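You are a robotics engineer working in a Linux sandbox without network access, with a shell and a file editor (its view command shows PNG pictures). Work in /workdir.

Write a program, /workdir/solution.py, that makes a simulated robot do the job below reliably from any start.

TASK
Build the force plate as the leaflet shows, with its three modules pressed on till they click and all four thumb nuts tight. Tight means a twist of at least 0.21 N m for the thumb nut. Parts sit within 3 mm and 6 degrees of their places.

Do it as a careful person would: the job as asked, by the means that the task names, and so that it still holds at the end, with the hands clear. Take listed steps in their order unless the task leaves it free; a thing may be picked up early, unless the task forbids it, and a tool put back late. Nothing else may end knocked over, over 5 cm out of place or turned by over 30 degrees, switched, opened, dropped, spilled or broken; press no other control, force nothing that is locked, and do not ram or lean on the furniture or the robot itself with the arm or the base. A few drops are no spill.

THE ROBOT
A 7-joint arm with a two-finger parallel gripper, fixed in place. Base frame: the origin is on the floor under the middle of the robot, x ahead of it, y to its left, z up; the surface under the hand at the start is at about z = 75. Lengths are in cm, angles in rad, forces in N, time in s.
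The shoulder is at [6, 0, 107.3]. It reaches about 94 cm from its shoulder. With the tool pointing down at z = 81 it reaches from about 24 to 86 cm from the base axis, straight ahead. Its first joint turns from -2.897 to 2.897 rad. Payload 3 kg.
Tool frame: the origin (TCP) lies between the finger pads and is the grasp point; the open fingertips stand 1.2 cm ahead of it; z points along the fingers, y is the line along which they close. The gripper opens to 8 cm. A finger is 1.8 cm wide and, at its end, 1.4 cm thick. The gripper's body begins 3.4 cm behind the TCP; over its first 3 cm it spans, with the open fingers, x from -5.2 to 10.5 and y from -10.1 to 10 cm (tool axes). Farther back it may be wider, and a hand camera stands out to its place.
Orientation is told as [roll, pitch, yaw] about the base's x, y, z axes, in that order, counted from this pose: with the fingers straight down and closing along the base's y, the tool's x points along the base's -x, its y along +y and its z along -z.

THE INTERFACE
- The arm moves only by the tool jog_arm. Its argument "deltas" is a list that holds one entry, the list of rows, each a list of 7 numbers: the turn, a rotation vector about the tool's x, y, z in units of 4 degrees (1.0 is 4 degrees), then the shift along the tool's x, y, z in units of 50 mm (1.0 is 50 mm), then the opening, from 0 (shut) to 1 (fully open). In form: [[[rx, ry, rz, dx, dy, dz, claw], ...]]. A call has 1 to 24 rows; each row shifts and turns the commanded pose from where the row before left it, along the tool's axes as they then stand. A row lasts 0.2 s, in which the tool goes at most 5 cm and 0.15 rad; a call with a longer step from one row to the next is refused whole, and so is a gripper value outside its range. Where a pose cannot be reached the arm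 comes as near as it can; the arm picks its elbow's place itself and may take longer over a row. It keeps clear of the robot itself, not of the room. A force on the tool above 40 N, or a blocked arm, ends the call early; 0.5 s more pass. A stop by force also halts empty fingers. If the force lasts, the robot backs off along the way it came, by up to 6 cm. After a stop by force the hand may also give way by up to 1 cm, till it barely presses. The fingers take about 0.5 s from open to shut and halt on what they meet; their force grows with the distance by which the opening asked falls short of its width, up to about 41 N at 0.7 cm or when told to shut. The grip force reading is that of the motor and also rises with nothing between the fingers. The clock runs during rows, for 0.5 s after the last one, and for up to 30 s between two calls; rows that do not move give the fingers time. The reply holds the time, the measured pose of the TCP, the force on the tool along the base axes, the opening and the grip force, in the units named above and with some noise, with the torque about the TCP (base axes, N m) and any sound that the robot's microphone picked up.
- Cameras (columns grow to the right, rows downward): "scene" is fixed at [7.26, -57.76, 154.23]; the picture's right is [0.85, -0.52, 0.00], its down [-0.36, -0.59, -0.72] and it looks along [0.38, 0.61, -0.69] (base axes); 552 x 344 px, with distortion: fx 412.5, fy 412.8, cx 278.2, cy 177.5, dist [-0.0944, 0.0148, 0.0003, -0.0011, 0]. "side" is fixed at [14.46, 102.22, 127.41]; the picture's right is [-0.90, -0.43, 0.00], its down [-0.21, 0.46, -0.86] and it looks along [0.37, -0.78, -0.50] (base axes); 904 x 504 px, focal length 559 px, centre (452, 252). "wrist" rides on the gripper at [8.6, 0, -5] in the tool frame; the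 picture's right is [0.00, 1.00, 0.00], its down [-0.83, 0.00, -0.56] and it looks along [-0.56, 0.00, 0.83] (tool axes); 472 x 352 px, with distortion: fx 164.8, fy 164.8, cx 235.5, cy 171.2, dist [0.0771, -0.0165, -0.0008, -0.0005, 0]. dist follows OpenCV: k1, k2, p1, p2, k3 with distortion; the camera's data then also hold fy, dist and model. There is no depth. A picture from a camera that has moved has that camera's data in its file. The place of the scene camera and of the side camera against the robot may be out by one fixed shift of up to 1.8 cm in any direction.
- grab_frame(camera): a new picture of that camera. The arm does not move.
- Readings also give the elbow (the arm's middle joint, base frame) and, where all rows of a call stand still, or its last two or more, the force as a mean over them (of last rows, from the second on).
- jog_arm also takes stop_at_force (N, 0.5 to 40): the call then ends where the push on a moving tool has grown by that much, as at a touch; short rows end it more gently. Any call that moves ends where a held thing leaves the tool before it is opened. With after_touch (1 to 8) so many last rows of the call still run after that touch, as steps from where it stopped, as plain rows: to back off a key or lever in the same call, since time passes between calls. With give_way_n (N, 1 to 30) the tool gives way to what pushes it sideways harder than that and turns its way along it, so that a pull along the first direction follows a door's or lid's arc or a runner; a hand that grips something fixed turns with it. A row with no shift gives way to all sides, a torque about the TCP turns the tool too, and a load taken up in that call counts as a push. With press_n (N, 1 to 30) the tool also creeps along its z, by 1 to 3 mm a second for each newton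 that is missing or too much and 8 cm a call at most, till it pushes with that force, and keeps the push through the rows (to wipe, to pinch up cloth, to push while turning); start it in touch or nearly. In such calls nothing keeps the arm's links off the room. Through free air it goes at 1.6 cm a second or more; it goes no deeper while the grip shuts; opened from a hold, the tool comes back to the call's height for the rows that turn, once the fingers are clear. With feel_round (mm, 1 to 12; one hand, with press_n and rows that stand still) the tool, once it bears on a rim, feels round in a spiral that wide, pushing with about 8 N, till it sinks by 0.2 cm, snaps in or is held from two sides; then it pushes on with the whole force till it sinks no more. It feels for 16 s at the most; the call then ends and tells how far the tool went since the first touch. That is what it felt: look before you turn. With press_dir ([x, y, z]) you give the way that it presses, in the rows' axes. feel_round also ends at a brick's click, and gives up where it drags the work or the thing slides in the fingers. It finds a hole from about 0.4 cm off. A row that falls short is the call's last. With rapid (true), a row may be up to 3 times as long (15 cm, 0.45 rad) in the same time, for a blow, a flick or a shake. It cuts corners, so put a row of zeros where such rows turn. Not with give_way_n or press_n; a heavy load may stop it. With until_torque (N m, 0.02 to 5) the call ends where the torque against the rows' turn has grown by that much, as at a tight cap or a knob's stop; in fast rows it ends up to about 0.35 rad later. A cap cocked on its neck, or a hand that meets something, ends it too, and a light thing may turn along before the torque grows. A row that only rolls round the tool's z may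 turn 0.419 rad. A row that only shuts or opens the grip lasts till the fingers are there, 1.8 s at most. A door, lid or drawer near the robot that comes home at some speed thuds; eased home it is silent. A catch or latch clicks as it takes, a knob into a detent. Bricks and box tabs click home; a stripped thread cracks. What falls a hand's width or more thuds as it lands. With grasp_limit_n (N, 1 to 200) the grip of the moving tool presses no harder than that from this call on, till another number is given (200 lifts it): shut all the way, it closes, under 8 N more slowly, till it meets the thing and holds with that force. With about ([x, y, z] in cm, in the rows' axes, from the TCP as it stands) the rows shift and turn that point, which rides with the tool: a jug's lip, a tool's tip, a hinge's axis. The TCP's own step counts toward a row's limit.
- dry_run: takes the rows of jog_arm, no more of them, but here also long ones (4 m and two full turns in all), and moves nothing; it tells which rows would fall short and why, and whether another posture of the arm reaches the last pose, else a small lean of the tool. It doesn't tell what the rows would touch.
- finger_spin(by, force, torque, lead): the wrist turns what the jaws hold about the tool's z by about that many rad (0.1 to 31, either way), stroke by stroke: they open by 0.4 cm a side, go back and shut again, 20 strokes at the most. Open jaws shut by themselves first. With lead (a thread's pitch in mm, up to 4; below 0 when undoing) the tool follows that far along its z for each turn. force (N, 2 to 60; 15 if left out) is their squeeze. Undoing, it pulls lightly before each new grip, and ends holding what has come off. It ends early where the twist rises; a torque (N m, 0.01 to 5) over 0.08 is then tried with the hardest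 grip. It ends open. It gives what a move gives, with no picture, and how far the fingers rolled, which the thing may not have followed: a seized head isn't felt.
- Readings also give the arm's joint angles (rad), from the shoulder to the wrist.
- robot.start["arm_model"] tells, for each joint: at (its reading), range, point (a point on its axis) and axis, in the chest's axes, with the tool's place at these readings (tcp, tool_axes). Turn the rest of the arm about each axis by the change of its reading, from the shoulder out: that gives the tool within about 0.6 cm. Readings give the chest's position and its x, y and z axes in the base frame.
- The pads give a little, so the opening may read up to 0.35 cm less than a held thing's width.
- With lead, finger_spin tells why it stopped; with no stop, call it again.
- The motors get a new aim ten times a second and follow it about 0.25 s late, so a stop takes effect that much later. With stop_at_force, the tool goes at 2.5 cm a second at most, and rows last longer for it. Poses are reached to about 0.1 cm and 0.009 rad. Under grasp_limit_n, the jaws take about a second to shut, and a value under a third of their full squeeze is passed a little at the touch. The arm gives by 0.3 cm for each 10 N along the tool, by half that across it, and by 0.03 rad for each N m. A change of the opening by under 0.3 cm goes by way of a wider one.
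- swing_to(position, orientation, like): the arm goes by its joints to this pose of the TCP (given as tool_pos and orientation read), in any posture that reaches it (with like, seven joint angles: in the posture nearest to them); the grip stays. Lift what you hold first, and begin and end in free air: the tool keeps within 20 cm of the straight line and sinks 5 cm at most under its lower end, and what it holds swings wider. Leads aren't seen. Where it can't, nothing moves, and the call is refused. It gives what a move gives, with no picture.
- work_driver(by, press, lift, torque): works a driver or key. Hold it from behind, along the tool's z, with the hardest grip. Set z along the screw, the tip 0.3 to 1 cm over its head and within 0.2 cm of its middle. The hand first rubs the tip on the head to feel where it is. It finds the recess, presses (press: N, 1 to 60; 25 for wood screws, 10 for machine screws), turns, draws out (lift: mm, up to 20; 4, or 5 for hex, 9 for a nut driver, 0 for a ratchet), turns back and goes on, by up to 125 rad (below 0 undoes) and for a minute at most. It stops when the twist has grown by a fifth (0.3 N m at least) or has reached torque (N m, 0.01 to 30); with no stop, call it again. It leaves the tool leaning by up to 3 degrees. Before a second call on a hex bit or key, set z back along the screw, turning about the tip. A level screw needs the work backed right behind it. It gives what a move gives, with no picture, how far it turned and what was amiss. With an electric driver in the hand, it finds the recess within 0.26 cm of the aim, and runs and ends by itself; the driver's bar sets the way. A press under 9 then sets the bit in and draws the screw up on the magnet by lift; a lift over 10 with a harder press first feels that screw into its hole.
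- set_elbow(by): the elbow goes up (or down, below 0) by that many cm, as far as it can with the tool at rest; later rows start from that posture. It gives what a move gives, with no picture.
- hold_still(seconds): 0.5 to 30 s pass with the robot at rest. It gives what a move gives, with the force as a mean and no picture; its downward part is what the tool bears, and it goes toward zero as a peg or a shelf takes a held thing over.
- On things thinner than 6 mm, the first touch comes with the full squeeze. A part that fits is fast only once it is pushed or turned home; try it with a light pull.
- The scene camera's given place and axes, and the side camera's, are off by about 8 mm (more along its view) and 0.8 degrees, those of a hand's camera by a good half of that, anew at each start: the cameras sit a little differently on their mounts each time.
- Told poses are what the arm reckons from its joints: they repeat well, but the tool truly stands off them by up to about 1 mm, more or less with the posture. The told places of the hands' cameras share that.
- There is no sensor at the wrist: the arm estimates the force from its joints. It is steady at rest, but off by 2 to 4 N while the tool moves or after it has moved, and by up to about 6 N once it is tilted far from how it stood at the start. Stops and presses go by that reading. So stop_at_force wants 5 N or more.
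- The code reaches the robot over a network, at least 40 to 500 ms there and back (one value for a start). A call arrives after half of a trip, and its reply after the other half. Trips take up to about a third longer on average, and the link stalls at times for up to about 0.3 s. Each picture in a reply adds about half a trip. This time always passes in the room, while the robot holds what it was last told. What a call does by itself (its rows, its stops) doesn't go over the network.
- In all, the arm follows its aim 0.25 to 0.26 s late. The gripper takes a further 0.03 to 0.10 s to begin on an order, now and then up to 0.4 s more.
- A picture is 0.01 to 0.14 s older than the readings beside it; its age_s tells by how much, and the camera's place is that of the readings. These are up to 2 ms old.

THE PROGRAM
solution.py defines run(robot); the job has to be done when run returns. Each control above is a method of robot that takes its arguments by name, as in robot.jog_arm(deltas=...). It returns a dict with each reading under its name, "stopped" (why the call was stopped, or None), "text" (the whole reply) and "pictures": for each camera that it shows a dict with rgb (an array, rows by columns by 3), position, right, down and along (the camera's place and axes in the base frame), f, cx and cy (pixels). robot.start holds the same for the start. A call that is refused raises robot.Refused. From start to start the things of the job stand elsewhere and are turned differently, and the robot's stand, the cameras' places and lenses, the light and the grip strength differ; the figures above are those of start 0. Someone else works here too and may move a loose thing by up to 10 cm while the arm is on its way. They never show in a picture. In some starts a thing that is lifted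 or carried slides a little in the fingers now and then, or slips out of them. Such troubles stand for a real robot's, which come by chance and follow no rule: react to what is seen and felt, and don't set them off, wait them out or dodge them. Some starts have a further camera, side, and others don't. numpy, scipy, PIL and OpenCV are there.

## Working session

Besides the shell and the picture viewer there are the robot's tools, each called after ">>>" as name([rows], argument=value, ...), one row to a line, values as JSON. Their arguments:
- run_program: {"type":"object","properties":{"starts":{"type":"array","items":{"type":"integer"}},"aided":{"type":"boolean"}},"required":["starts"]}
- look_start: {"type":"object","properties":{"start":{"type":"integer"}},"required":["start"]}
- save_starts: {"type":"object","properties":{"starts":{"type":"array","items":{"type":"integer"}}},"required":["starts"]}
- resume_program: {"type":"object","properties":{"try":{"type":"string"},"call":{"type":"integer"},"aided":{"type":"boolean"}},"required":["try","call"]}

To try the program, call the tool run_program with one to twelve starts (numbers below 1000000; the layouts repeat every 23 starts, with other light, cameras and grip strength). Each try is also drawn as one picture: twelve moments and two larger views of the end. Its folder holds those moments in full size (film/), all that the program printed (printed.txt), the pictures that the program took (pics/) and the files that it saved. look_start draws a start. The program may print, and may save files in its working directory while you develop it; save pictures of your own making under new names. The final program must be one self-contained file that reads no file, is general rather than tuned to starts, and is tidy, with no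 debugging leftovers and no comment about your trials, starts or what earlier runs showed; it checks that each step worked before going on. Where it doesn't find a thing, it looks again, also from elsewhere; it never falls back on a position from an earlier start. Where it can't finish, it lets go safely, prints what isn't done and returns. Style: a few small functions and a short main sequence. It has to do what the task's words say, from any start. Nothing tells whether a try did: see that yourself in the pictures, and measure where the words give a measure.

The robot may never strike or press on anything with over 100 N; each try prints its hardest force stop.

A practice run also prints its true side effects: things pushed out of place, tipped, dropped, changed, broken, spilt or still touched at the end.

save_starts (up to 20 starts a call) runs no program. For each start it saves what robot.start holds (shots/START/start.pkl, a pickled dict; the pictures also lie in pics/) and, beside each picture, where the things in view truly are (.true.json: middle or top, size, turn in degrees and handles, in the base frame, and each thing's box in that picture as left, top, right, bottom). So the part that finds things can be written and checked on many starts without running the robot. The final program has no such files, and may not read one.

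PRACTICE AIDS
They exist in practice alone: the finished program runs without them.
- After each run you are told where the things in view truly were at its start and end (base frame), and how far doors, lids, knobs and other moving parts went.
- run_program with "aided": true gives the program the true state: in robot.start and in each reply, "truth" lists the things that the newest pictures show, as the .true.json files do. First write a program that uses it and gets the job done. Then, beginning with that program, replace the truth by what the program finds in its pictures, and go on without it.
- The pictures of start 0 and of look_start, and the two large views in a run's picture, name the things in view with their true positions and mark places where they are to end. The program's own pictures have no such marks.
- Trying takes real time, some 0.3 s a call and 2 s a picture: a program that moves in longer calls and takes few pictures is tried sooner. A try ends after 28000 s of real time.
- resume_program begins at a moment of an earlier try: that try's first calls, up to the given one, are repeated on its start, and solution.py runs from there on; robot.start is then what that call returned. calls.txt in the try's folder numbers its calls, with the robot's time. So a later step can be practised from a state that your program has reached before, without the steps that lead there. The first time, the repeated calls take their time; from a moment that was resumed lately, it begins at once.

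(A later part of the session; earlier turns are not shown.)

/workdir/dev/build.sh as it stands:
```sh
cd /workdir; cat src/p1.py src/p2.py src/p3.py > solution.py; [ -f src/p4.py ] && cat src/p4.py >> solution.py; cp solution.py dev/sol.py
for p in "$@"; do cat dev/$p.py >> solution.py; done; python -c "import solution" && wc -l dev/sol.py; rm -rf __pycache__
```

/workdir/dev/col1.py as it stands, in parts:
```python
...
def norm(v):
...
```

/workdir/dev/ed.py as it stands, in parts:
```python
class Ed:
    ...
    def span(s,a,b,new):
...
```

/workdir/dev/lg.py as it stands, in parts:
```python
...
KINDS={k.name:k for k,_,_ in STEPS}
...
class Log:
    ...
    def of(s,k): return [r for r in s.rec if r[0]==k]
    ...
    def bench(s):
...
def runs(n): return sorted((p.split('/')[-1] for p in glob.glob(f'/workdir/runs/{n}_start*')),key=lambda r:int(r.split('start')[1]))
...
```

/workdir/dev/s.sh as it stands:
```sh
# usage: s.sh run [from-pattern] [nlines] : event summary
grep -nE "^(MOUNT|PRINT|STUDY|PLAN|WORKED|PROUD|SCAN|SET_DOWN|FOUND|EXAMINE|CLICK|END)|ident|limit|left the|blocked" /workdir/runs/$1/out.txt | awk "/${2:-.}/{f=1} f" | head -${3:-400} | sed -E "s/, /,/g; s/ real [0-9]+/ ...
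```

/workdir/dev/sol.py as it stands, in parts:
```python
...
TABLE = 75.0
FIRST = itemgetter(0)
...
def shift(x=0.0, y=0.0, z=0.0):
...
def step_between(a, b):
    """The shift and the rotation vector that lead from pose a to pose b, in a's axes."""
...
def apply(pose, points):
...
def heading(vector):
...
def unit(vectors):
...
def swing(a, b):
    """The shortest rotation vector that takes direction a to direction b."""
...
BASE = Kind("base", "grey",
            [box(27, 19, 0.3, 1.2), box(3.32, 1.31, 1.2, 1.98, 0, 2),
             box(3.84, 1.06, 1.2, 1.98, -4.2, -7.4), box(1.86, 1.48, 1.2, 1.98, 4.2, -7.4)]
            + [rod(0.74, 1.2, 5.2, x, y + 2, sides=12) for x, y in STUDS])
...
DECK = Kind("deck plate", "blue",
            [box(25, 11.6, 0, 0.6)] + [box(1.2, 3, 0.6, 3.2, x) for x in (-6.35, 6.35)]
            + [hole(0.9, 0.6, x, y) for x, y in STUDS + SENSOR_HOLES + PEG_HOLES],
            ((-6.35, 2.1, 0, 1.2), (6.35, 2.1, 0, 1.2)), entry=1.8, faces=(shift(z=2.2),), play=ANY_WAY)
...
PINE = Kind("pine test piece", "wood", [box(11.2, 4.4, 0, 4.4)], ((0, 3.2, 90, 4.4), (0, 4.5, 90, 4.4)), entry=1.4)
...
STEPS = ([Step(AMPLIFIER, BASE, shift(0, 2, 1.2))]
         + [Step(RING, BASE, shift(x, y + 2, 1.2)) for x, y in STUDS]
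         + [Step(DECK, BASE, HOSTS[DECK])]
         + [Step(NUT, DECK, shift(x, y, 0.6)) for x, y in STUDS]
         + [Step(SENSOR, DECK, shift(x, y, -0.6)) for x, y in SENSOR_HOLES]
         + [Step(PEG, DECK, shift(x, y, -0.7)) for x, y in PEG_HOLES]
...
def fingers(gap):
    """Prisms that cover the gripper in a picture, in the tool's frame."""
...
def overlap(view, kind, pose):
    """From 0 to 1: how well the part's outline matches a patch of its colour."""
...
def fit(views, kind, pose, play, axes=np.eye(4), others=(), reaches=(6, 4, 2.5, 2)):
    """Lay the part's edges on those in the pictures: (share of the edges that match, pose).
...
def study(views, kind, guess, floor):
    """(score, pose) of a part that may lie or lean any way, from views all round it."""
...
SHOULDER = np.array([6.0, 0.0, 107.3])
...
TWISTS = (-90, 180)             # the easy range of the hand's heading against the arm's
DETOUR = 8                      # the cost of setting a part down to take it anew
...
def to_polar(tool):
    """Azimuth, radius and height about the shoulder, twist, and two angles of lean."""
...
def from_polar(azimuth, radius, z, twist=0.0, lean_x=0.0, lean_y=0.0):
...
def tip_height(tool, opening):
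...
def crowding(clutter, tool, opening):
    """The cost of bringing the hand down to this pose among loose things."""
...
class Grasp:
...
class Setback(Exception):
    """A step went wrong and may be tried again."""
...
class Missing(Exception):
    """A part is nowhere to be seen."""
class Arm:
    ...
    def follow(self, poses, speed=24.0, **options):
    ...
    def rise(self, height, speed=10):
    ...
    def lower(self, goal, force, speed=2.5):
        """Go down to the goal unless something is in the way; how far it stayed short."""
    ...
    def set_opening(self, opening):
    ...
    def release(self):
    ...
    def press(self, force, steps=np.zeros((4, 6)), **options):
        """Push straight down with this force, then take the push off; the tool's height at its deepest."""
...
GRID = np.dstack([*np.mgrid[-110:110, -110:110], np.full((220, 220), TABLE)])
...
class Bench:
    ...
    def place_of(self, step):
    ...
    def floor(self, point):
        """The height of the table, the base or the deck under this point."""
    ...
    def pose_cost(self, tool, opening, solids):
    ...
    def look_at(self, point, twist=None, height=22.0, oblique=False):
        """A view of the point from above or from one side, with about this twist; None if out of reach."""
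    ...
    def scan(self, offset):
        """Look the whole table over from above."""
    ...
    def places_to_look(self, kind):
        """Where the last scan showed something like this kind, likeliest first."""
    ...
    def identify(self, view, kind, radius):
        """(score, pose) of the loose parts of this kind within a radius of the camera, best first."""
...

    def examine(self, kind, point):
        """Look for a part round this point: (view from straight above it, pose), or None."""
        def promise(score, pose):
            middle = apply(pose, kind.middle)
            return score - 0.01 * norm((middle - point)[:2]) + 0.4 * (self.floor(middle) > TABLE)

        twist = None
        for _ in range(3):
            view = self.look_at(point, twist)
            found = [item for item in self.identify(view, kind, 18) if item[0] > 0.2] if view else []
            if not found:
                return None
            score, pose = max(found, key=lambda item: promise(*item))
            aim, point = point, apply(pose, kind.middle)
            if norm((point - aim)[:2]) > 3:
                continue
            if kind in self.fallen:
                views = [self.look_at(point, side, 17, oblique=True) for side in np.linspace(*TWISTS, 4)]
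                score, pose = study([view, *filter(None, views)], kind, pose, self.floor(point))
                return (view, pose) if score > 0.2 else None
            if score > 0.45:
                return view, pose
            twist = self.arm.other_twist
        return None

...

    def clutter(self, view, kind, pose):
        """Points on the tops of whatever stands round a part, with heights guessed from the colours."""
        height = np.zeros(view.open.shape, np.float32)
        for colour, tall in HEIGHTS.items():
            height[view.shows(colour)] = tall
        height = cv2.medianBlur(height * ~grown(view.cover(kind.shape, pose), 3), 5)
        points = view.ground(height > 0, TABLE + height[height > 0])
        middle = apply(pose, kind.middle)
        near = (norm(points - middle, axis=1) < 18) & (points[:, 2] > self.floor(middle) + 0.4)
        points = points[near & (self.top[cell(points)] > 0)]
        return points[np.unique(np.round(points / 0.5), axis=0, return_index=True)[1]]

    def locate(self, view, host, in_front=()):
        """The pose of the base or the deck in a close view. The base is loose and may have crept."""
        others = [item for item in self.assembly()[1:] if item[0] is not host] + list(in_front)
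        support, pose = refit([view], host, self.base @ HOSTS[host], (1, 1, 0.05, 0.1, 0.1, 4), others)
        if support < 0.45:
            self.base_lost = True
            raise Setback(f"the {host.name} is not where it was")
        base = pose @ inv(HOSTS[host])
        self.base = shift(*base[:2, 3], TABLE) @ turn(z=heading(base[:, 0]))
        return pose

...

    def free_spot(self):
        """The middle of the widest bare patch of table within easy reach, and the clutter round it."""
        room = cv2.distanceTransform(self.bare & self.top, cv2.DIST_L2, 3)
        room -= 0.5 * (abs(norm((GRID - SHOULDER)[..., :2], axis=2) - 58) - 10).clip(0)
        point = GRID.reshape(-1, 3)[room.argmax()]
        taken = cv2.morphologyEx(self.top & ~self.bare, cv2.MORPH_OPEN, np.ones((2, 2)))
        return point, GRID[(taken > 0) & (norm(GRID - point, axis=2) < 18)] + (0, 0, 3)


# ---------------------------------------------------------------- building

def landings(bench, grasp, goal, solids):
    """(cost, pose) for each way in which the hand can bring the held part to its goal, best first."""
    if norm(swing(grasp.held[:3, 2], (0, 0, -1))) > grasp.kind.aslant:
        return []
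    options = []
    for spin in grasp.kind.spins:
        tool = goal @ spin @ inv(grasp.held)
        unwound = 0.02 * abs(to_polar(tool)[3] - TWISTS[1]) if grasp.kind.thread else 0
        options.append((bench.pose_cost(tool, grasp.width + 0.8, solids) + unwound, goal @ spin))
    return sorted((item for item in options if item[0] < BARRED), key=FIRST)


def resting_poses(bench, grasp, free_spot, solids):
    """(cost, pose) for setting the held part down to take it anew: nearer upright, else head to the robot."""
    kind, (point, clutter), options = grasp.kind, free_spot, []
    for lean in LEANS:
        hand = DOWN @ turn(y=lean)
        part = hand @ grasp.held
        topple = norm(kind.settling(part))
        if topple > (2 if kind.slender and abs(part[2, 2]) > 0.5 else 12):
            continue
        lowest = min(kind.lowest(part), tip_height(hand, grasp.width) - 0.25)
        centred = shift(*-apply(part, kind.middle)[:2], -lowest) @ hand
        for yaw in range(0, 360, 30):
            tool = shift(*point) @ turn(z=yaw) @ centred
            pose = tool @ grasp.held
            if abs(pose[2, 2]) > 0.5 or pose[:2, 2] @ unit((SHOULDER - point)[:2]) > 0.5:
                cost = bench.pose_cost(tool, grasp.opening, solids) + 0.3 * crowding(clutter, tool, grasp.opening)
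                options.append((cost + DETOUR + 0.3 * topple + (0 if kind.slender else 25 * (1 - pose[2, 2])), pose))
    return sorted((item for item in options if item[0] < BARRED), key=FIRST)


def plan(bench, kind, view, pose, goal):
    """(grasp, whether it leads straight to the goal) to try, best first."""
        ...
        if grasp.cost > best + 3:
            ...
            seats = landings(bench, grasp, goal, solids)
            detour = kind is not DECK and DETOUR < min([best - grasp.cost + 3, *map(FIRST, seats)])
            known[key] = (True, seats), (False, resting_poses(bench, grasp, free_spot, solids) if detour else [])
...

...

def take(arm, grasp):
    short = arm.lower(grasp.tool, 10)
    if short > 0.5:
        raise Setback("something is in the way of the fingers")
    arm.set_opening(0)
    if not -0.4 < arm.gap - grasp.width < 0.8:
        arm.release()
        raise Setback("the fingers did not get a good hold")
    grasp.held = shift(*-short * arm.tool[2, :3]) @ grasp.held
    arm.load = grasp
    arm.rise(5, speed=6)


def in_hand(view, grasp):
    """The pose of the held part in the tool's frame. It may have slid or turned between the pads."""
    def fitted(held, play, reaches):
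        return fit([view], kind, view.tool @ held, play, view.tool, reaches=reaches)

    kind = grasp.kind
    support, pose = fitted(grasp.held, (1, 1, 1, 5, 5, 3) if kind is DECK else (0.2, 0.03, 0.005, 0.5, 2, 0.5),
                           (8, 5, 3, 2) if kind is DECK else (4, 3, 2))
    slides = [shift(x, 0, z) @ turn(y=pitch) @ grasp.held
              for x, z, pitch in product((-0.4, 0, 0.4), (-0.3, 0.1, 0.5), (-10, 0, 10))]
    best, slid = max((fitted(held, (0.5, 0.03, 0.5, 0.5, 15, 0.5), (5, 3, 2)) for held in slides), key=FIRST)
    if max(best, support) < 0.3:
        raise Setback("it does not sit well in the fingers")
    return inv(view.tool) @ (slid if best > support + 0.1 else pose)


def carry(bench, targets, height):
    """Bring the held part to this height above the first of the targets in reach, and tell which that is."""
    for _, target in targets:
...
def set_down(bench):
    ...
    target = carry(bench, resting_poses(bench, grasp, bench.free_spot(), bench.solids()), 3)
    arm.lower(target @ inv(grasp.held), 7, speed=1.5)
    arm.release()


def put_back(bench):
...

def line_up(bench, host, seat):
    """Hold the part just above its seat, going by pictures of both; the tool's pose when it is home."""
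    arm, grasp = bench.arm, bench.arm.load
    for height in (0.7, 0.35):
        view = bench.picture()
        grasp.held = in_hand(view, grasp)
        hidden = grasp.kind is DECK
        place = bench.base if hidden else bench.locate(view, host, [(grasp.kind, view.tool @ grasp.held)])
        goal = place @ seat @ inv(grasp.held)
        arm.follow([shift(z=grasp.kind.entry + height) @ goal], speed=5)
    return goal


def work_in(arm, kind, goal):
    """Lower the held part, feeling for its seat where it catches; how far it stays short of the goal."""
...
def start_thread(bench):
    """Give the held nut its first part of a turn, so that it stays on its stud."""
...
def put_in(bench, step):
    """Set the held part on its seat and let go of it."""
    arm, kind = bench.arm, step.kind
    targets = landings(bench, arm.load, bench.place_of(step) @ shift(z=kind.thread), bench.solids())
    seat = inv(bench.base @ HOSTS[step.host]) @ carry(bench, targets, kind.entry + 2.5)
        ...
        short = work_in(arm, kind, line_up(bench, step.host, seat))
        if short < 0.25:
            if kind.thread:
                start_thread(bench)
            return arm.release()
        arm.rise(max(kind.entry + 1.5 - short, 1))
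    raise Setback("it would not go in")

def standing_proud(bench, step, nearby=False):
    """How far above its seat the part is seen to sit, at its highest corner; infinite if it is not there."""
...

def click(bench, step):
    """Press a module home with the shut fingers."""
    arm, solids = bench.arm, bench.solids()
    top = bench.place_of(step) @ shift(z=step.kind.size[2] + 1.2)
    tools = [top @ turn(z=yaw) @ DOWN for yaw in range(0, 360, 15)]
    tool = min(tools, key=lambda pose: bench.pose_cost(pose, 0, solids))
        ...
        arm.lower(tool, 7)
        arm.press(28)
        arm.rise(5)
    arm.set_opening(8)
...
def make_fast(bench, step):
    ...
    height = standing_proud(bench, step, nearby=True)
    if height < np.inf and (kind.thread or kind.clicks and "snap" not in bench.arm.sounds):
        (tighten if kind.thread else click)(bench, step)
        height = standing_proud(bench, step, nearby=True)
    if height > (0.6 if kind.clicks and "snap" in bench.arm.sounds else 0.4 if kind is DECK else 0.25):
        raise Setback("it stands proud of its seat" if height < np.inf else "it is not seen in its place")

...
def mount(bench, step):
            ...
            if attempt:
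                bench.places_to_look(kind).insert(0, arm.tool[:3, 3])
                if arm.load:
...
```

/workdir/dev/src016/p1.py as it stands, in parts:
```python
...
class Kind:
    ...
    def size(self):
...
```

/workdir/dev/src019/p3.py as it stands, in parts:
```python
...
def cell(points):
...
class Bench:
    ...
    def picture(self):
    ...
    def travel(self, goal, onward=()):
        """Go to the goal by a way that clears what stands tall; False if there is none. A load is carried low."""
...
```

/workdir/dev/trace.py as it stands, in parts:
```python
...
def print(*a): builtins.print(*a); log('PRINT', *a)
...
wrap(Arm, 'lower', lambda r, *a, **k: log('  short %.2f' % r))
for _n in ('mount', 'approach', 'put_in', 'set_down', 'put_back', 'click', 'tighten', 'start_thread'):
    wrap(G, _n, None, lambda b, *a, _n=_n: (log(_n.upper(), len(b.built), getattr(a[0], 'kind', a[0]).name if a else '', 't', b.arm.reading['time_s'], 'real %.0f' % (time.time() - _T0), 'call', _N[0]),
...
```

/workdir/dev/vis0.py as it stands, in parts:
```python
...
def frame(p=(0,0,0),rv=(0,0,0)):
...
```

```bash
cd /workdir/dev && cat > /tmp/e1.py <<'E'
from ed import Ed
with Ed('p1') as e:
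    e('''    return max((fit(views, kind, pose, play, others=others, reaches=reaches)
                for reaches in ((5, 3, 2), (20, 12, 7, 4, 2))), key=FIRST)
''','''    near = fit(views, kind, pose, np.multiply(play, 0.3), others, (5, 3, 2))
    return near if near[0] > 0.6 else max(near, fit(views, kind, pose, play, others, (20, 12, 7, 4, 2)), key=FIRST)
''')
    e('def fit(views, kind, pose, play, axes=np.eye(4), others=(), reaches=(6, 4, 2.5, 2)):','def fit(views, kind, pose, play, others=(), reaches=(6, 4, 2.5, 2)):')
    e('''    play tells how far it may shift along and turn about each of the given axes.
    """
    pivot = axes.copy()
    pivot[:3, 3] = apply(pose, kind.middle)
''','''    play tells how far it may shift along and turn about each of the robot's axes.
    """
    pivot = shift(*apply(pose, kind.middle))
''')
with Ed('p2') as e:
    e("DETOUR = 8                      # the cost of setting a part down to take it anew","DETOUR = 8                      # the cost of setting a part down to take it anew, the first time")
    e("lift = shift(z=max(floor + 0.3 - tip_height(aslant, opening), 0))","lift = shift(z=max(floor + (0.15 if kind.slender else 0.3) - tip_height(aslant, opening), 0))")
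    e('''            if stopped:
                break
        return stopped
''','''            if any(key.startswith("out of reach") for key in self.reading):
                raise Setback("the arm has come to the end of its reach")
            if stopped:
                break
        return stopped

    def take_posture(self, reading):
        """Go by the joints to the pose and the posture of an earlier reading."""
        self.reading = self.robot.swing_to(position=reading["tool_pos"], orientation=reading["orientation"],
                                           like=reading["joint angles"])
        self.aim = self.tool
''')
with Ed('p3') as e:
    e('''        self.built = []             # the steps that are done
''','''        self.home = None            # a pose high over the table and the reading there
        self.detour = DETOUR
        self.built = []             # the steps that are done
''')
    e('''    def note_bare(self, view):''','''    def straighten(self):
        """Take up the first posture again if the elbow has wandered to one side."""
        pose, reading = self.home
        if abs(self.arm.reading["joint angles"][2]) > 0.9 and self.travel(pose):
            with suppress(self.robot.Refused):
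                self.arm.take_posture(reading)

    def note_bare(self, view):''')
    e("tool = shift(point[0], point[1], TABLE + height) @ tool","tool = shift(point[0], point[1], max(TABLE, point[2] - 4) + height) @ tool")
    e('''        self.arm.opening = 8.0
        for cost, tool''','''        self.arm.opening = 8.0
        self.straighten()
        for cost, tool''')
    e.span('''        start, views = to_polar(self.arm.tool)[0], []''','''        return views

    def survey''','''        eye, sight = (np.array(self.robot.start["pictures"]["scene"][key]) for key in ("position", "along"))
        middle, views = heading(eye + sight * (TABLE - eye[2]) / sight[2] - SHOULDER), []
        for azimuths in (np.arange(middle, 140, 22), np.arange(middle - 22, -140, -22)):
            for azimuth in azimuths:
                ahead = [from_polar(azimuth, reach, TABLE)[:3, 3] for reach in range(30, 90)]
                if views and self.top[cell(ahead)].sum() < 10 or not self.travel(from_polar(azimuth, radius, TABLE + 27)):
                    break
                views.append(self.picture())
                self.note_bare(views[-1])
                self.table_tone = views[0].table_tone
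                self.home = self.home or (self.arm.tool, self.arm.reading)
''')
E
cat ed.py; python /tmp/e1.py 2>&1 || PYTHONPATH=. python /tmp/e1.py; grep -n "def sweep" -A20 ../src/p3.py
```

```text
class Ed:
    def __init__(s,p): s.p='/workdir/src/%s.py'%p if '/' not in p else p;s.s=open(s.p).read()
    def __enter__(s): return s
    def __exit__(s,*a):
        if a[0] is None: open(s.p,'w').write(s.s)
    def __call__(s,a,b):
        assert s.s.count(a)==1,(s.s.count(a),a)
        s.s=s.s.replace(a,b)
    def span(s,a,b,new):
        assert s.s.count(a)==1,(s.s.count(a),a)
        i=s.s.index(a);j=s.s.index(b,i+1) if b else len(s.s);s.s=s.s[:i]+new+s.s[j:]
Traceback (most recent call last):
  File "/tmp/e1.py", line 1, in <module>
    from ed import Ed
ModuleNotFoundError: No module named 'ed'
126:    def sweep(self, radius):
127-        """Views from high over the near edge of the table, from its one end to the other."""
128-        eye, sight = (np.array(self.robot.start["pictures"]["scene"][key]) for key in ("position", "along"))
129-        middle, views = heading(eye + sight * (TABLE - eye[2]) / sight[2] - SHOULDER), []
130-        for azimuths in (np.arange(middle, 140, 22), np.arange(middle - 22, -140, -22)):
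131-            for azimuth in azimuths:
132-                ahead = [from_polar(azimuth, reach, TABLE)[:3, 3] for reach in range(30, 90)]
133-                if views and self.top[cell(ahead)].sum() < 10 or not self.travel(from_polar(azimuth, radius, TABLE + 27)):
134-                    break
135-                views.append(self.picture())
136-                self.note_bare(views[-1])
137-                self.table_tone = views[0].table_tone
138-                self.home = self.home or (self.arm.tool, self.arm.reading)
139-        return views
140-
141-    def survey(self):
142-        """Find the base and the leaflet, and learn how the camera sits."""
143-        for radius in (42, 50):
144-            views = self.sweep(radius)
145-            score, base = max((found for view in views for found in spot(view, BASE)),
146-                              key=FIRST, default=(0, None))
```

```bash
cd /workdir/dev && cat > /tmp/e2.py <<'E'
from ed import Ed
with Ed('p3') as e:
    e('''                ahead = [from_polar(azimuth, reach, TABLE)[:3, 3] for reach in range(30, 90)]
                if views and self.top[cell(ahead)].sum() < 10 or not self.travel(from_polar(azimuth, radius, TABLE + 27)):
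''','''                ahead = self.top[cell([from_polar(azimuth, reach, TABLE)[:3, 3] for reach in range(30, 90)])]
                if views and ahead.sum() < 10 or not self.travel(from_polar(azimuth, radius, TABLE + 27)):
''')
    e.span('''    def examine(self, kind, point):''','''    def clutter(''','''    def examine(self, kind, hint, rejected):
        """Look for a part round this point: (view from straight above it, pose), or None."""
        def promise(score, pose):
            middle = apply(pose, kind.middle)
            return score - 0.01 * norm((middle - point)[:2]) + 0.4 * (score > 0.45 and self.floor(middle) > TABLE)

        point, twist = hint, None
        for _ in range(4):
            view = self.look_at(point, twist)
            found = [(score, pose) for score, pose in (self.identify(view, kind, 18) if view else [])
                     if score > 0.2 and all(norm((apply(pose, kind.middle) - other)[:2]) > 2 for other in rejected)]
            if not found:
                return None
            score, pose = max(found, key=lambda item: promise(*item))
            aim, point = point, apply(pose, kind.middle)
            if norm((point - aim)[:2]) > 3:
                continue
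            if kind in self.fallen:
                views = [self.look_at(point, side, 17, oblique=True) for side in np.linspace(*TWISTS, 4)]
                score, pose = study([view, *filter(None, views)], kind, pose, self.floor(point))
            if score > (0.2 if kind in self.fallen else 0.45):
                return view, pose
            if kind in self.fallen or twist is not None:
                rejected.append(point)
                if norm((point - hint)[:2]) < 3:
                    return None
                point = hint
            twist = self.arm.other_twist
        return None

    def find(self, kind):
        """Try the likely places, then look the table over anew, at last for a part that lies any way."""
        for offset in (None, 0.0, 0.5, 0.25):
            if offset:
                self.fallen.add(kind)
            if offset is not None:
                self.scan(offset)
            hints, rejected = self.places_to_look(kind), []
            while hints:
                if found := self.examine(kind, hints.pop(0), rejected):
                    return found
        raise Missing(f"no {kind.name} was found")

''')
    e("        if support < 0.45:\n            self.base_lost","        if support < 0.3:\n            self.base_lost")
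    e.span('''    def free_spot(self):''','''

# ---------------------------------------------------------------- building''','''    def things_round(self, point):
        """Points over the patches near this point where the table is not bare, the base apart."""
        taken = cv2.morphologyEx(self.top & ~self.bare, cv2.MORPH_OPEN, np.ones((2, 2)))
        points = GRID[taken > 0] + (0, 0, 3)
        off_base = (abs(apply(inv(self.base), points)) > BASE.size / 2 + 3).any(1)
        return points[off_base & (norm(points - point, axis=1) < 20)]

    def free_spot(self):
        """The middle of the widest bare patch of table within easy reach, and the clutter round it."""
        room = cv2.distanceTransform(self.bare & self.top, cv2.DIST_L2, 3)
        room -= 0.5 * (abs(norm((GRID - SHOULDER)[..., :2], axis=2) - 58) - 10).clip(0)
        point = GRID.reshape(-1, 3)[room.argmax()]
        return point, self.things_round(point)
''')
    e('''    options = []
    for spin in grasp.kind.spins:
        tool = goal @ spin @ inv(grasp.held)
        unwound = 0.02 * abs(to_polar(tool)[3] - TWISTS[1]) if grasp.kind.thread else 0
        options.append((bench.pose_cost(tool, grasp.width + 0.8, solids) + unwound, goal @ spin))
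''','''    options, clutter, opening = [], bench.things_round(goal[:3, 3]), grasp.width + 0.8
    for spin in grasp.kind.spins:
        tool = goal @ spin @ inv(grasp.held)
        unwound = 0.02 * abs(to_polar(tool)[3] - TWISTS[1]) if grasp.kind.thread else 0
        options.append((bench.pose_cost(tool, opening, solids) + crowding(clutter, tool, opening) + unwound,
                        goal @ spin))
''')
    e("nearer upright, else head to the robot.","nearer upright, else head to the left.")
    e("            if abs(pose[2, 2]) > 0.5 or pose[:2, 2] @ unit((SHOULDER - point)[:2]) > 0.5:","            if abs(pose[2, 2]) > 0.5 or 50 < (heading(pose[:, 2]) - heading(point - SHOULDER)) % 360 < 130:")
    e("options.append((cost + DETOUR + 0.3 * topple + (0 if kind.slender else 25 * (1 - pose[2, 2])), pose))",
      "upset = (1 - pose[2, 2]) * (10 if kind.slender else 25)\n                options.append((cost + bench.detour + 0.3 * topple + upset, pose))")
    e("detour = kind is not DECK and DETOUR < min(","detour = kind is not DECK and bench.detour < min(")
with Ed('p4') as e:
    e.span('def take(arm, grasp):','def carry(','''def take(arm, grasp):
    if arm.lower(grasp.tool, 10) > 0.5:
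        raise Setback("something is in the way of the fingers")
    arm.set_opening(0)
    if not -0.4 < arm.gap - grasp.width < 0.8:
        arm.release()
        raise Setback("the fingers did not get a good hold")
    x, _, z = step_between(arm.tool, grasp.tool)[:3]
    grasp.held = shift(x, 0, z) @ grasp.held
    arm.load = grasp
    arm.rise(5, speed=6)


def in_hand(view, grasp):
    """The pose of the held part in the tool's frame. It may have slid down, and the deck may sag."""
    kind, expected = grasp.kind, view.tool @ grasp.held
    play = (1, 1, 1, 5, 5, 3) if kind is DECK else (0.05, 0.05, 0.3, 0.3, 0.3, 0.3)
    support, pose = fit([view], kind, expected, play, reaches=(8, 5, 3, 2) if kind is DECK else (4, 3, 2))
    best, slid = max((fit([view], kind, shift(z=-slide) @ expected, play, reaches=(4, 3, 2))
                      for slide in (0.4, 0.8)), key=FIRST)
    if max(best, support) < 0.3:
        raise Setback("it does not sit well in the fingers")
    if best > support + 0.1:
        pose = slid
    if kind is not DECK:
        slide = (expected - pose)[2, 3]
        pose = shift(z=-slide * (slide > 0.2 and not kind.slender)) @ expected
    return inv(view.tool) @ pose


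''')
    e('''    arm.lower(target @ inv(grasp.held), 7, speed=1.5)
    arm.release()
''','''    arm.lower(target @ inv(grasp.held), 7, speed=1.5)
    arm.release()
    bench.detour += DETOUR
''')
    e.span('def line_up(','def work_in(','''def line_up(bench, host, seat):
    """Hold the part just above its seat, going by a picture of both; the tool's pose when it is home."""
    grasp, view = bench.arm.load, bench.picture()
    grasp.held = in_hand(view, grasp)
    hidden = grasp.kind is DECK
    place = bench.base if hidden else bench.locate(view, host, [(grasp.kind, view.tool @ grasp.held)])
    goal = place @ seat @ inv(grasp.held)
    bench.arm.follow([shift(z=grasp.kind.entry + 0.4) @ goal], speed=5)
    return goal


''')
    e('''        if short < 0.25:
            if kind.thread:
                start_thread(bench)
            return arm.release()
        arm.rise(max(kind.entry + 1.5 - short, 1))
''','''        if short < (0.7 if kind.slender else 0.25) or "snap" in arm.sounds:
            if kind.thread:
                start_thread(bench)
            return arm.release()
        arm.rise(max(kind.entry + 2.5 - short, 1))
''')
    e('''def click(bench, step):
    """Press a module home with the shut fingers."""
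    arm, solids = bench.arm, bench.solids()
    top = bench.place_of(step) @ shift(z=step.kind.size[2] + 1.2)
''','''def press_home(bench, step):
    """Press a part into its seat with the shut fingers."""
    arm, solids = bench.arm, bench.solids()
    top = bench.place_of(step) @ shift(z=step.kind.corners[:, 2].max() + 1.2)
''')
    e("        arm.press(28)\n","        arm.press(28 if step.kind.clicks else 10)\n")
    e('''    if height < np.inf and (kind.thread or kind.clicks and "snap" not in bench.arm.sounds):
        (tighten if kind.thread else click)(bench, step)
        height = standing_proud(bench, step, nearby=True)
    if height > (0.6 if kind.clicks and "snap" in bench.arm.sounds else 0.4 if kind is DECK else 0.25):
''','''    loose = kind.thread or kind.clicks and "snap" not in bench.arm.sounds or kind.slender and height > 0.25
    if loose and height < np.inf:
        (tighten if kind.thread else press_home)(bench, step)
        height = standing_proud(bench, step, nearby=True)
    if height > (0.6 if kind.clicks and "snap" in bench.arm.sounds else 0.4 if kind in (DECK, PINE) else 0.25):
''')
    e('''    arm, kind = bench.arm, step.kind
    for attempt in range(14):''','''    arm, kind, bench.detour = bench.arm, step.kind, DETOUR
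    for attempt in range(14):''')
    e("bench.places_to_look(kind).insert(0, arm.tool[:3, 3])","bench.places_to_look(kind).insert(0, np.r_[arm.tool[:2, 3], TABLE])")
with Ed('/workdir/dev/trace.py') as e:
    e("'click', ","'press_home', ")
E
PYTHONPATH=. python /tmp/e2.py && sed -i 's/CLICK/PRESS_HOME/' s.sh && bash build.sh trace skip && grep -h "'heard'" ../runs/019_*/out.txt | sed -E "s/.*'heard': ('[^']*').*/\1/" | sed -E 's/[0-9.]+/N/g' | sort | uniq -c
```

```text
1480 dev/sol.py
     33 'snap'
      1 'thud'
```

```bash
cd /workdir/dev && cat > t31.py <<'E'
from lg import *
n=0
for run in runs('019')+runs('016'):
    L=Log(run);last=None
    for r in L.of('held'):
        first=last is None or last[2]!=r[2] or r[1]-last[1]>1;last=r
        if not first: continue
        k=KINDS[r[2]];v=L.view(r[1]);n+=1
        try:
            d=(in_hand(v,Grasp(k,None,r[3],0,0,0))-r[3])[:3,3]
            if norm(d)>(.2 if k is DECK else 1e-3): print(run,r[1],k.name,d.round(2))
        except Setback as e: print(run,r[1],k.name,e)
print(n)
E
cat > t33.py <<'E'
from lg import *
for run,name,i in (('019_start49','fence peg',15),('019_start50','vibration sensor',11),('016_start40','vibration sensor',11)):
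    L=Log(run);b=L.bench();b.built=STEPS[:i];k=KINDS[name]
    for rec in [r for r in L.of('plan') if r[2]==name and abs(r[3][2,2])<.5][:6]:
        b.bare,b.top=rec[4:6];b.detour=8;t=time.time();o=plan(b,k,L.view(rec[1]),rec[3],b.place_of(STEPS[i]))
        g,d=o[0];rp=[] if d else resting_poses(b,g,b.free_spot(),b.solids())
        print(run,len(o),d,round(g.cost,1),to_polar(g.tool).round(0),'ang %.0f'%norm(swing(g.held[:3,2],(0,0,-1))),[(round(c),round(heading(p[:,2])-heading(p[:3,3]-SHOULDER))) for c,p in rp[:1]],'%.1fs'%(time.time()-t))
E
export OMP_NUM_THREADS=1; python t31.py > /tmp/o1 & python t33.py; wait; cat /tmp/o1
```

```text
019_start49 304 False 0.0 [12. 64. 76. 27.  0.  0.] ang 90 [(18, 105)] 4.0s
019_start49 188 False 0.0 [18. 51. 76. 42. -0. -0.] ang 90 [(18, 112)] 2.0s
019_start49 249 False 0.0 [10. 62. 76. 49. -0. -0.] ang 90 [(18, 105)] 2.4s
019_start49 202 False 0.0 [18. 52. 76. 43.  0.  0.] ang 90 [(18, 116)] 2.0s
019_start49 155 True 5.4 [  5.  55.  77.  67. -46.  20.] ang 40 [] 3.9s
019_start49 340 False 0.0 [ 19.  53.  76. 130.   0.  -0.] ang 90 [(18, 56)] 4.9s
019_start50 126 True 5.1 [ 35.  61.  77.   9.   3. -20.] ang 73 [] 3.2s
019_start50 57 True 1.8 [ 11.  56.  77.  46.  14. -14.] ang 73 [] 1.1s
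019_start50 57 True 5.0 [37. 60. 77. 52. 18. -9.] ang 73 [] 2.0s
019_start50 76 True 5.6 [ 60.  59.  80. -99. -10.   2.] ang 83 [] 2.5s
019_start50 42 True 0.9 [ 11.  58.  76. -42.  -7.  -7.] ang 83 [] 1.8s
019_start50 28 True 2.8 [ 20.  45.  76. -68.  -9.  -4.] ang 83 [] 2.2s
016_start40 129 True 7.7 [ 12.  64.  77.  29.  10. -17.] ang 73 [] 2.9s
019_start9 25 amplifier module [-0.1   0.    0.59]
019_start11 159 radio module [-0.   -0.    0.83]
019_start48 55 load ring [-0.07 -0.    0.39]
019_start69 180 backing board [ 0.   -0.    0.21]
019_start69 240 radio module [-0.    0.    0.79]
016_start1 29 amplifier module [-0.12  0.    0.67]
016_start31 63 deck plate [ 0.15 -0.05  0.17]
340
```

```bash
cd /workdir/dev && cat > t34.py <<'E'
from lg import *
for run,i in (('019_start9',25),('019_start11',159),('019_start48',55),('019_start69',180),('019_start69',240),('016_start1',29)):
    L=Log(run);r=[r for r in L.of('held') if r[1]==i][0];k=KINDS[r[2]];v=L.view(i);E=v.tool@r[3]
    F=[fit([v],k,shift(z=-s)@E,(.05,.05,.3,.3,.3,.3),reaches=(4,3,2)) for s in (0,.4,.8)]
    print(run,k.name,[(round(float(s),2),round(float((E-T)[2,3]),2),round(float(overlap(v,k,T)),2)) for s,T in F],round(overlap(v,k,E),2))
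E
OMP_NUM_THREADS=1 python t34.py
```

```text
019_start9 amplifier module [(0.95, 0.6, 0.8), (0.94, 0.6, 0.8), (0.92, 0.6, 0.8)] 0.73
019_start11 radio module [(0.46, 0.17, 0.23), (0.64, 0.67, 0.08), (0.66, 0.83, 0.03)] 0.23
019_start48 load ring [(0.68, 0.34, 0.74), (0.95, 0.4, 0.74), (0.94, 0.4, 0.74)] 0.72
019_start69 backing board [(0.97, 0.21, 0.96), (0.97, 0.21, 0.96), (0.47, 0.4, 0.91)] 0.92
019_start69 radio module [(0.4, -0.03, 0.13), (0.6, 0.79, 0.11), (0.37, 0.85, 0.06)] 0.13
016_start1 amplifier module [(0.86, 0.68, 0.91), (0.9, 0.68, 0.91), (0.91, 0.68, 0.91)] 0.79
```

```bash
cd /workdir/dev && cat > /tmp/e3.py <<'E'
from ed import Ed
with Ed('p4') as e:
    e.span('''    support, pose = fit([view], kind, expected, play, reaches=(8''','''    return inv(view.tool) @ pose''','''    support, pose = max((fit([view], kind, shift(z=-slide) @ expected, play) for slide in (0, 0.5)), key=FIRST)
    if support < 0.25:
        raise Setback("it does not sit well in the fingers")
    if kind is not DECK:
        slide = (expected - pose)[2, 3]
        pose = shift(z=-slide * (slide > 0.25 and support > 0.8 and not kind.slender)) @ expected
''')
with Ed('p1') as e:
    e.s=e.s.replace('aslant=100','aslant=65')
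E
PYTHONPATH=. python /tmp/e3.py; bash build.sh trace skip; export OMP_NUM_THREADS=1; sed -i "s/('019_start49','fence peg',15),//" t33.py; python t31.py > /tmp/o1 & python t33.py; wait; cat /tmp/o1
```

```text
1476 dev/sol.py
019_start50 217 True 9.4 [ 35.  61.  77.   8.   0. -30.] ang 63 [] 3.3s
019_start50 70 True 6.0 [ 11.  56.  77.  46.  22. -21.] ang 63 [] 1.6s
019_start50 47 True 6.5 [ 37.  60.  77.  52.  26. -16.] ang 63 [] 1.7s
019_start50 261 True 11.2 [ 61.  56.  81.  80. -49.   9.] ang 43 [] 2.5s
019_start50 341 True 14.7 [ 13.  59.  77. 138. -24. -32.] ang 53 [] 3.8s
019_start50 166 False 1.7 [ 20.  45.  76. 112.  -0.   0.] ang 93 [(19, 64)] 3.6s
016_start40 165 True 12.1 [ 12.  65.  77.  30.  15. -26.] ang 63 [] 2.1s
019_start9 25 amplifier module [-0.1  0.   0.6]
019_start48 55 load ring [-0.07 -0.    0.39]
016_start1 29 amplifier module [-0.12  0.    0.67]
016_start31 63 deck plate [ 0.15 -0.05  0.16]
340
```

>>> run_program(starts=[72,73,51,52,53,58,63,65,70,54,62,61])

```text
start 72: the program ran to its end; ended at 99 s after 78 calls; force stops 0; side effects: none; picture: runs/021_start72/film.png
truly, at the start (base frame, cm): force plate base middle [48.5, 43.7, 77.6], turned -38.0 degrees; load ring middle [40.9, 25.3, 76.1], turned 77.0 degrees; load ring middle [46.4, 19.8, 76.1], turned -138.0 degrees; load ring middle [85.8, 34.9, 76.1], turned -107.0 degrees; load ring middle [72.3, 7.4, 76.1], turned 154.0 degrees; deck plate middle [23.9, 71.9, 78.0], turned -111.0 degrees; fence peg middle [67.5, 22.3, 76.8], turned -131.0 degrees; fence peg middle [31.8, 27.2, 76.8], turned 57.0 degrees; fence peg middle [65.0, 47.2, 76.8], turned 143.0 degrees; fence peg middle [71.3, 15.1, 76.8], turned 155.0 degrees; vibration sensor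 middle [56.8, 4.8, 77.1], turned -136.0 degrees; vibration sensor middle [62.7, 31.0, 77.1], turned 97.0 degrees; backing board middle [21.7, 52.5, 75.6], turned 143.0 degrees; pine test piece middle [9.9, 48.7, 77.2], turned -30.0 degrees; amplifier module middle [61.4, 23.8, 75.9], turned -72.0 degrees; battery module middle [78.1, 0.4, 76.5], turned 25.0 degrees
truly, at the end (base frame, cm): force plate base middle [48.5, 43.7, 77.6], turned -38.0 degrees; load ring middle [40.9, 25.3, 76.1], turned 77.0 degrees; load ring middle [46.4, 19.8, 76.1], turned -138.0 degrees; load ring middle [85.8, 34.9, 76.1], turned -107.0 degrees; load ring middle [72.3, 7.4, 76.1], turned 154.0 degrees; deck plate middle [23.9, 71.9, 78.0], turned -111.0 degrees; fence peg middle [67.5, 22.3, 76.8], turned -131.0 degrees; fence peg middle [31.8, 27.2, 76.8], turned 57.0 degrees; fence peg middle [65.0, 47.2, 76.8], turned 143.0 degrees; fence peg middle [71.3, 15.1, 76.8], turned 155.0 degrees; vibration sensor middle [56.8, 4.8, 77.1], turned -136.0 degrees; vibration sensor middle [62.7, 31.0, 77.1], turned 97.0 degrees; backing board middle [21.7, 52.5, 75.6], turned 143.0 degrees; pine test piece middle [9.9, 48.7, 77.2], turned -30.0 degrees; amplifier module middle [61.4, 23.8, 75.9], turned -72.0 degrees; battery module middle [78.1, 0.4, 76.5], turned 25.0 degrees
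FAILED 0 amplifier module ^^^^
  File "solution.py", line 1509, in g
    r = f(*a, **k)
  File "solution.py", line 1449, in mount
    view, pose = bench.find(kind)
                 ~~~~~~~~~~^^^^^^
  File "solution.py", line 1120, in find
    if found := self.examine(kind, hints.pop(0), rejected):
                ~~~~~~~~~~~~^^^^^^^^^^^^^^^^^^^^^^^^^^^^^^
  File "solution.py", line 1508, in g
    if before: before(*a, **k)
               ~~~~~~^^^^^^^^^
TypeError: <lambda>() takes 3 positional arguments but 4 were given

FAILED 1 load ring ^^^^
  File "solution.py", line 1509, in g
    r = f(*a, **k)
  File "solution.py", line 1449, in mount
    view, pose = bench.find(kind)
                 ~~~~~~~~~~^^^^^^
  File "solution.py", line 1120, in find
    if found := self.examine(kind, hints.pop(0), rejected):
                ~~~~~~~~~~~~^^^^^^^^^^^^^^^^^^^^^^^^^^^^^^
  File "solution.py", line 1508, in g
    if before: before(*a, **k)
               ~~~~~~^^^^^^^^^
TypeError: <lambda>() takes 3 positional arguments but 4 were given

FAILED 2 load ring ^^^^
  File "solution.py", line 1509, in g
    r = f(*a, **k)
  File "solution.py", line 1449, in mount
    view, pose = bench.find(kind)
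                 ~~~~~~~~~~^^^^^^
  File "solution.py", line 1120, in find
    if found := self.examine(kind, hints.pop(0), rejected):
                ~~~~~~~~~~~~^^^^^^^^^^^^^^^^^^^^^^^^^^^^^^
  File "solution.py", line 1508, in g
    if before: before(*a, **k)
               ~~~~~~^^^^^^^^^
TypeError: <lambda>() takes 3 positional arguments but 4 were given

FAILED 3 load ring ^^^^
  File "solution.py", line 1509, in g
    r = f(*a, **k)
  File "solution.py", line 1449, in mount
    view, pose = bench.find(kind)
                 ~~~~~~~~~~^^^^^^
  File "solution.py", line 1120, in find
    if found := self.examine(kind, hints.pop(0), rejected):
                ~~~~~~~~~~~~^^^^^^^^^^^^^^^^^^^^^^^^^^^^^^
  File "solution.py", line 1508, in g
    if before: before(*a, **k)
               ~~~~~~^^^^^^^^^
TypeError: <lambda>() takes 3 positional arguments but 4 were given

Stopped: too many failures. Not done: load ring, load ring, deck plate, thumb nut, thumb nut, thumb nut, thumb nut, vibration sensor, vibration sensor, fence peg, fence peg, fence peg, fence peg, backing board, pine test piece, battery module, radio module

start 73: the program ran to its end; ended at 78 s after 75 calls; force stops 0; side effects: none; picture: runs/021_start73/film.png
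truly, at the start (base frame, cm): force plate base middle [33.6, 51.7, 77.6], turned -45.0 degrees; load ring middle [18.2, 47.1, 76.1], turned -9.0 degrees; load ring middle [25.0, 36.3, 76.1], turned 64.0 degrees; load ring middle [58.2, 15.0, 76.1], turned 104.0 degrees; load ring middle [54.1, 8.2, 76.1], turned -66.0 degrees; deck plate middle [-5.2, 76.1, 76.6], turned 53.0 degrees; fence peg middle [31.9, 25.8, 76.8], turned 106.0 degrees; fence peg middle [62.5, 45.5, 76.8], turned -44.0 degrees; fence peg middle [51.4, 55.1, 76.8], turned -157.0 degrees; fence peg middle [65.7, 25.1, 76.8], turned -46.0 degrees; vibration sensor middle [39.5, 18.9, 77.1], turned -63.0 degrees; vibration sensor middle [56.8, 35.3, 75.9], turned 126.0 degrees; backing board middle [2.7, 62.2, 75.6], turned -145.0 degrees; pine test piece middle [14.4, 60.2, 77.2], turned 53.0 degrees; amplifier module middle [52.8, 25.3, 75.9], turned -18.0 degrees; battery module middle [69.7, 45.1, 76.5], turned -81.0 degrees
truly, at the end (base frame, cm): force plate base middle [33.6, 51.7, 77.6], turned -45.0 degrees; load ring middle [18.2, 47.1, 76.1], turned -9.0 degrees; load ring middle [25.0, 36.3, 76.1], turned 64.0 degrees; load ring middle [58.2, 15.0, 76.1], turned 104.0 degrees; load ring middle [54.1, 8.2, 76.1], turned -66.0 degrees; deck plate middle [-5.2, 76.1, 76.6], turned 53.0 degrees; fence peg middle [31.9, 25.8, 76.8], turned 106.0 degrees; fence peg middle [62.5, 45.5, 76.8], turned -44.0 degrees; fence peg middle [51.4, 55.1, 76.8], turned -157.0 degrees; fence peg middle [65.7, 25.1, 76.8], turned -46.0 degrees; vibration sensor middle [39.5, 18.9, 77.1], turned -63.0 degrees; vibration sensor middle [56.8, 35.3, 75.9], turned 126.0 degrees; backing board middle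 [2.7, 62.2, 75.6], turned -145.0 degrees; pine test piece middle [14.4, 60.2, 77.2], turned 53.0 degrees; amplifier module middle [52.8, 25.3, 75.9], turned -18.0 degrees; battery module middle [69.7, 45.1, 76.5], turned -81.0 degrees
FAILED 0 amplifier module ^^^^
  File "solution.py", line 1509, in g
    r = f(*a, **k)
  File "solution.py", line 1449, in mount
    view, pose = bench.find(kind)
                 ~~~~~~~~~~^^^^^^
  File "solution.py", line 1120, in find
    if found := self.examine(kind, hints.pop(0), rejected):
                ~~~~~~~~~~~~^^^^^^^^^^^^^^^^^^^^^^^^^^^^^^
  File "solution.py", line 1508, in g
    if before: before(*a, **k)
               ~~~~~~^^^^^^^^^
TypeError: <lambda>() takes 3 positional arguments but 4 were given

FAILED 1 load ring ^^^^
  File "solution.py", line 1509, in g
    r = f(*a, **k)
  File "solution.py", line 1449, in mount
    view, pose = bench.find(kind)
                 ~~~~~~~~~~^^^^^^
  File "solution.py", line 1120, in find
    if found := self.examine(kind, hints.pop(0), rejected):
                ~~~~~~~~~~~~^^^^^^^^^^^^^^^^^^^^^^^^^^^^^^
  File "solution.py", line 1508, in g
    if before: before(*a, **k)
               ~~~~~~^^^^^^^^^
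TypeError: <lambda>() takes 3 positional arguments but 4 were given

FAILED 2 load ring ^^^^
  File "solution.py", line 1509, in g
    r = f(*a, **k)
  File "solution.py", line 1449, in mount
    view, pose = bench.find(kind)
                 ~~~~~~~~~~^^^^^^
  File "solution.py", line 1120, in find
    if found := self.examine(kind, hints.pop(0), rejected):
                ~~~~~~~~~~~~^^^^^^^^^^^^^^^^^^^^^^^^^^^^^^
  File "solution.py", line 1508, in g
    if before: before(*a, **k)
               ~~~~~~^^^^^^^^^
TypeError: <lambda>() takes 3 positional arguments but 4 were given

FAILED 3 load ring ^^^^
  File "solution.py", line 1509, in g
    r = f(*a, **k)
  File "solution.py", line 1449, in mount
    view, pose = bench.find(kind)
                 ~~~~~~~~~~^^^^^^
  File "solution.py", line 1120, in find
    if found := self.examine(kind, hints.pop(0), rejected):
                ~~~~~~~~~~~~^^^^^^^^^^^^^^^^^^^^^^^^^^^^^^
  File "solution.py", line 1508, in g
    if before: before(*a, **k)
               ~~~~~~^^^^^^^^^
TypeError: <lambda>() takes 3 positional arguments but 4 were given

Stopped: too many failures. Not done: load ring, load ring, deck plate, thumb nut, thumb nut, thumb nut, thumb nut, vibration sensor, vibration sensor, fence peg, fence peg, fence peg, fence peg, backing board, pine test piece, battery module, radio module

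start 51: the program ran to its end; ended at 68 s after 69 calls; force stops 0; side effects: none; picture: runs/021_start51/film.png
truly, at the start (base frame, cm): force plate base middle [50.2, 49.6, 77.6], turned -45.0 degrees; load ring middle [40.3, 29.5, 76.1], turned -24.0 degrees; load ring middle [91.4, 13.1, 76.1], turned 141.0 degrees; load ring middle [74.6, 18.5, 76.1], turned 88.0 degrees; load ring middle [71.3, 4.9, 76.1], turned -141.0 degrees; deck plate middle [13.1, 76.5, 76.6], turned 103.0 degrees; fence peg middle [73.2, 49.3, 76.8], turned 159.0 degrees; fence peg middle [69.6, 55.2, 76.8], turned 82.0 degrees; fence peg middle [64.9, 21.2, 76.8], turned 23.0 degrees; fence peg middle [63.3, 10.6, 76.8], turned 48.0 degrees; vibration sensor middle [65.6, 53.7, 77.1], turned 13.0 degrees; vibration sensor middle [53.5, 18.6, 77.1], turned 170.0 degrees; backing board middle [28.7, 59.9, 75.6], turned 50.0 degrees; pine test piece middle [54.2, 66.6, 77.2], turned -46.0 degrees; amplifier module middle [39.2, 38.8, 75.9], turned 176.0 degrees; battery module middle [73.3, 10.8, 76.5], turned 117.0 degrees
truly, at the end (base frame, cm): force plate base middle [50.2, 49.6, 77.6], turned -45.0 degrees; load ring middle [40.3, 29.5, 76.1], turned -24.0 degrees; load ring middle [91.4, 13.1, 76.1], turned 141.0 degrees; load ring middle [74.6, 18.5, 76.1], turned 88.0 degrees; load ring middle [71.3, 4.9, 76.1], turned -141.0 degrees; deck plate middle [13.1, 76.5, 76.6], turned 103.0 degrees; fence peg middle [73.2, 49.3, 76.8], turned 159.0 degrees; fence peg middle [69.6, 55.2, 76.8], turned 82.0 degrees; fence peg middle [64.9, 21.2, 76.8], turned 23.0 degrees; fence peg middle [63.3, 10.6, 76.8], turned 48.0 degrees; vibration sensor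 middle [65.6, 53.7, 77.1], turned 13.0 degrees; vibration sensor middle [53.5, 18.6, 77.1], turned 170.0 degrees; backing board middle [28.7, 59.9, 75.6], turned 50.0 degrees; pine test piece middle [54.2, 66.6, 77.2], turned -46.0 degrees; amplifier module middle [39.2, 38.8, 75.9], turned 176.0 degrees; battery module middle [73.3, 10.8, 76.5], turned 117.0 degrees
FAILED 0 amplifier module ^^^^
  File "solution.py", line 1509, in g
    r = f(*a, **k)
  File "solution.py", line 1449, in mount
    view, pose = bench.find(kind)
                 ~~~~~~~~~~^^^^^^
  File "solution.py", line 1120, in find
    if found := self.examine(kind, hints.pop(0), rejected):
                ~~~~~~~~~~~~^^^^^^^^^^^^^^^^^^^^^^^^^^^^^^
  File "solution.py", line 1508, in g
    if before: before(*a, **k)
               ~~~~~~^^^^^^^^^
TypeError: <lambda>() takes 3 positional arguments but 4 were given

FAILED 1 load ring ^^^^
  File "solution.py", line 1509, in g
    r = f(*a, **k)
  File "solution.py", line 1449, in mount
    view, pose = bench.find(kind)
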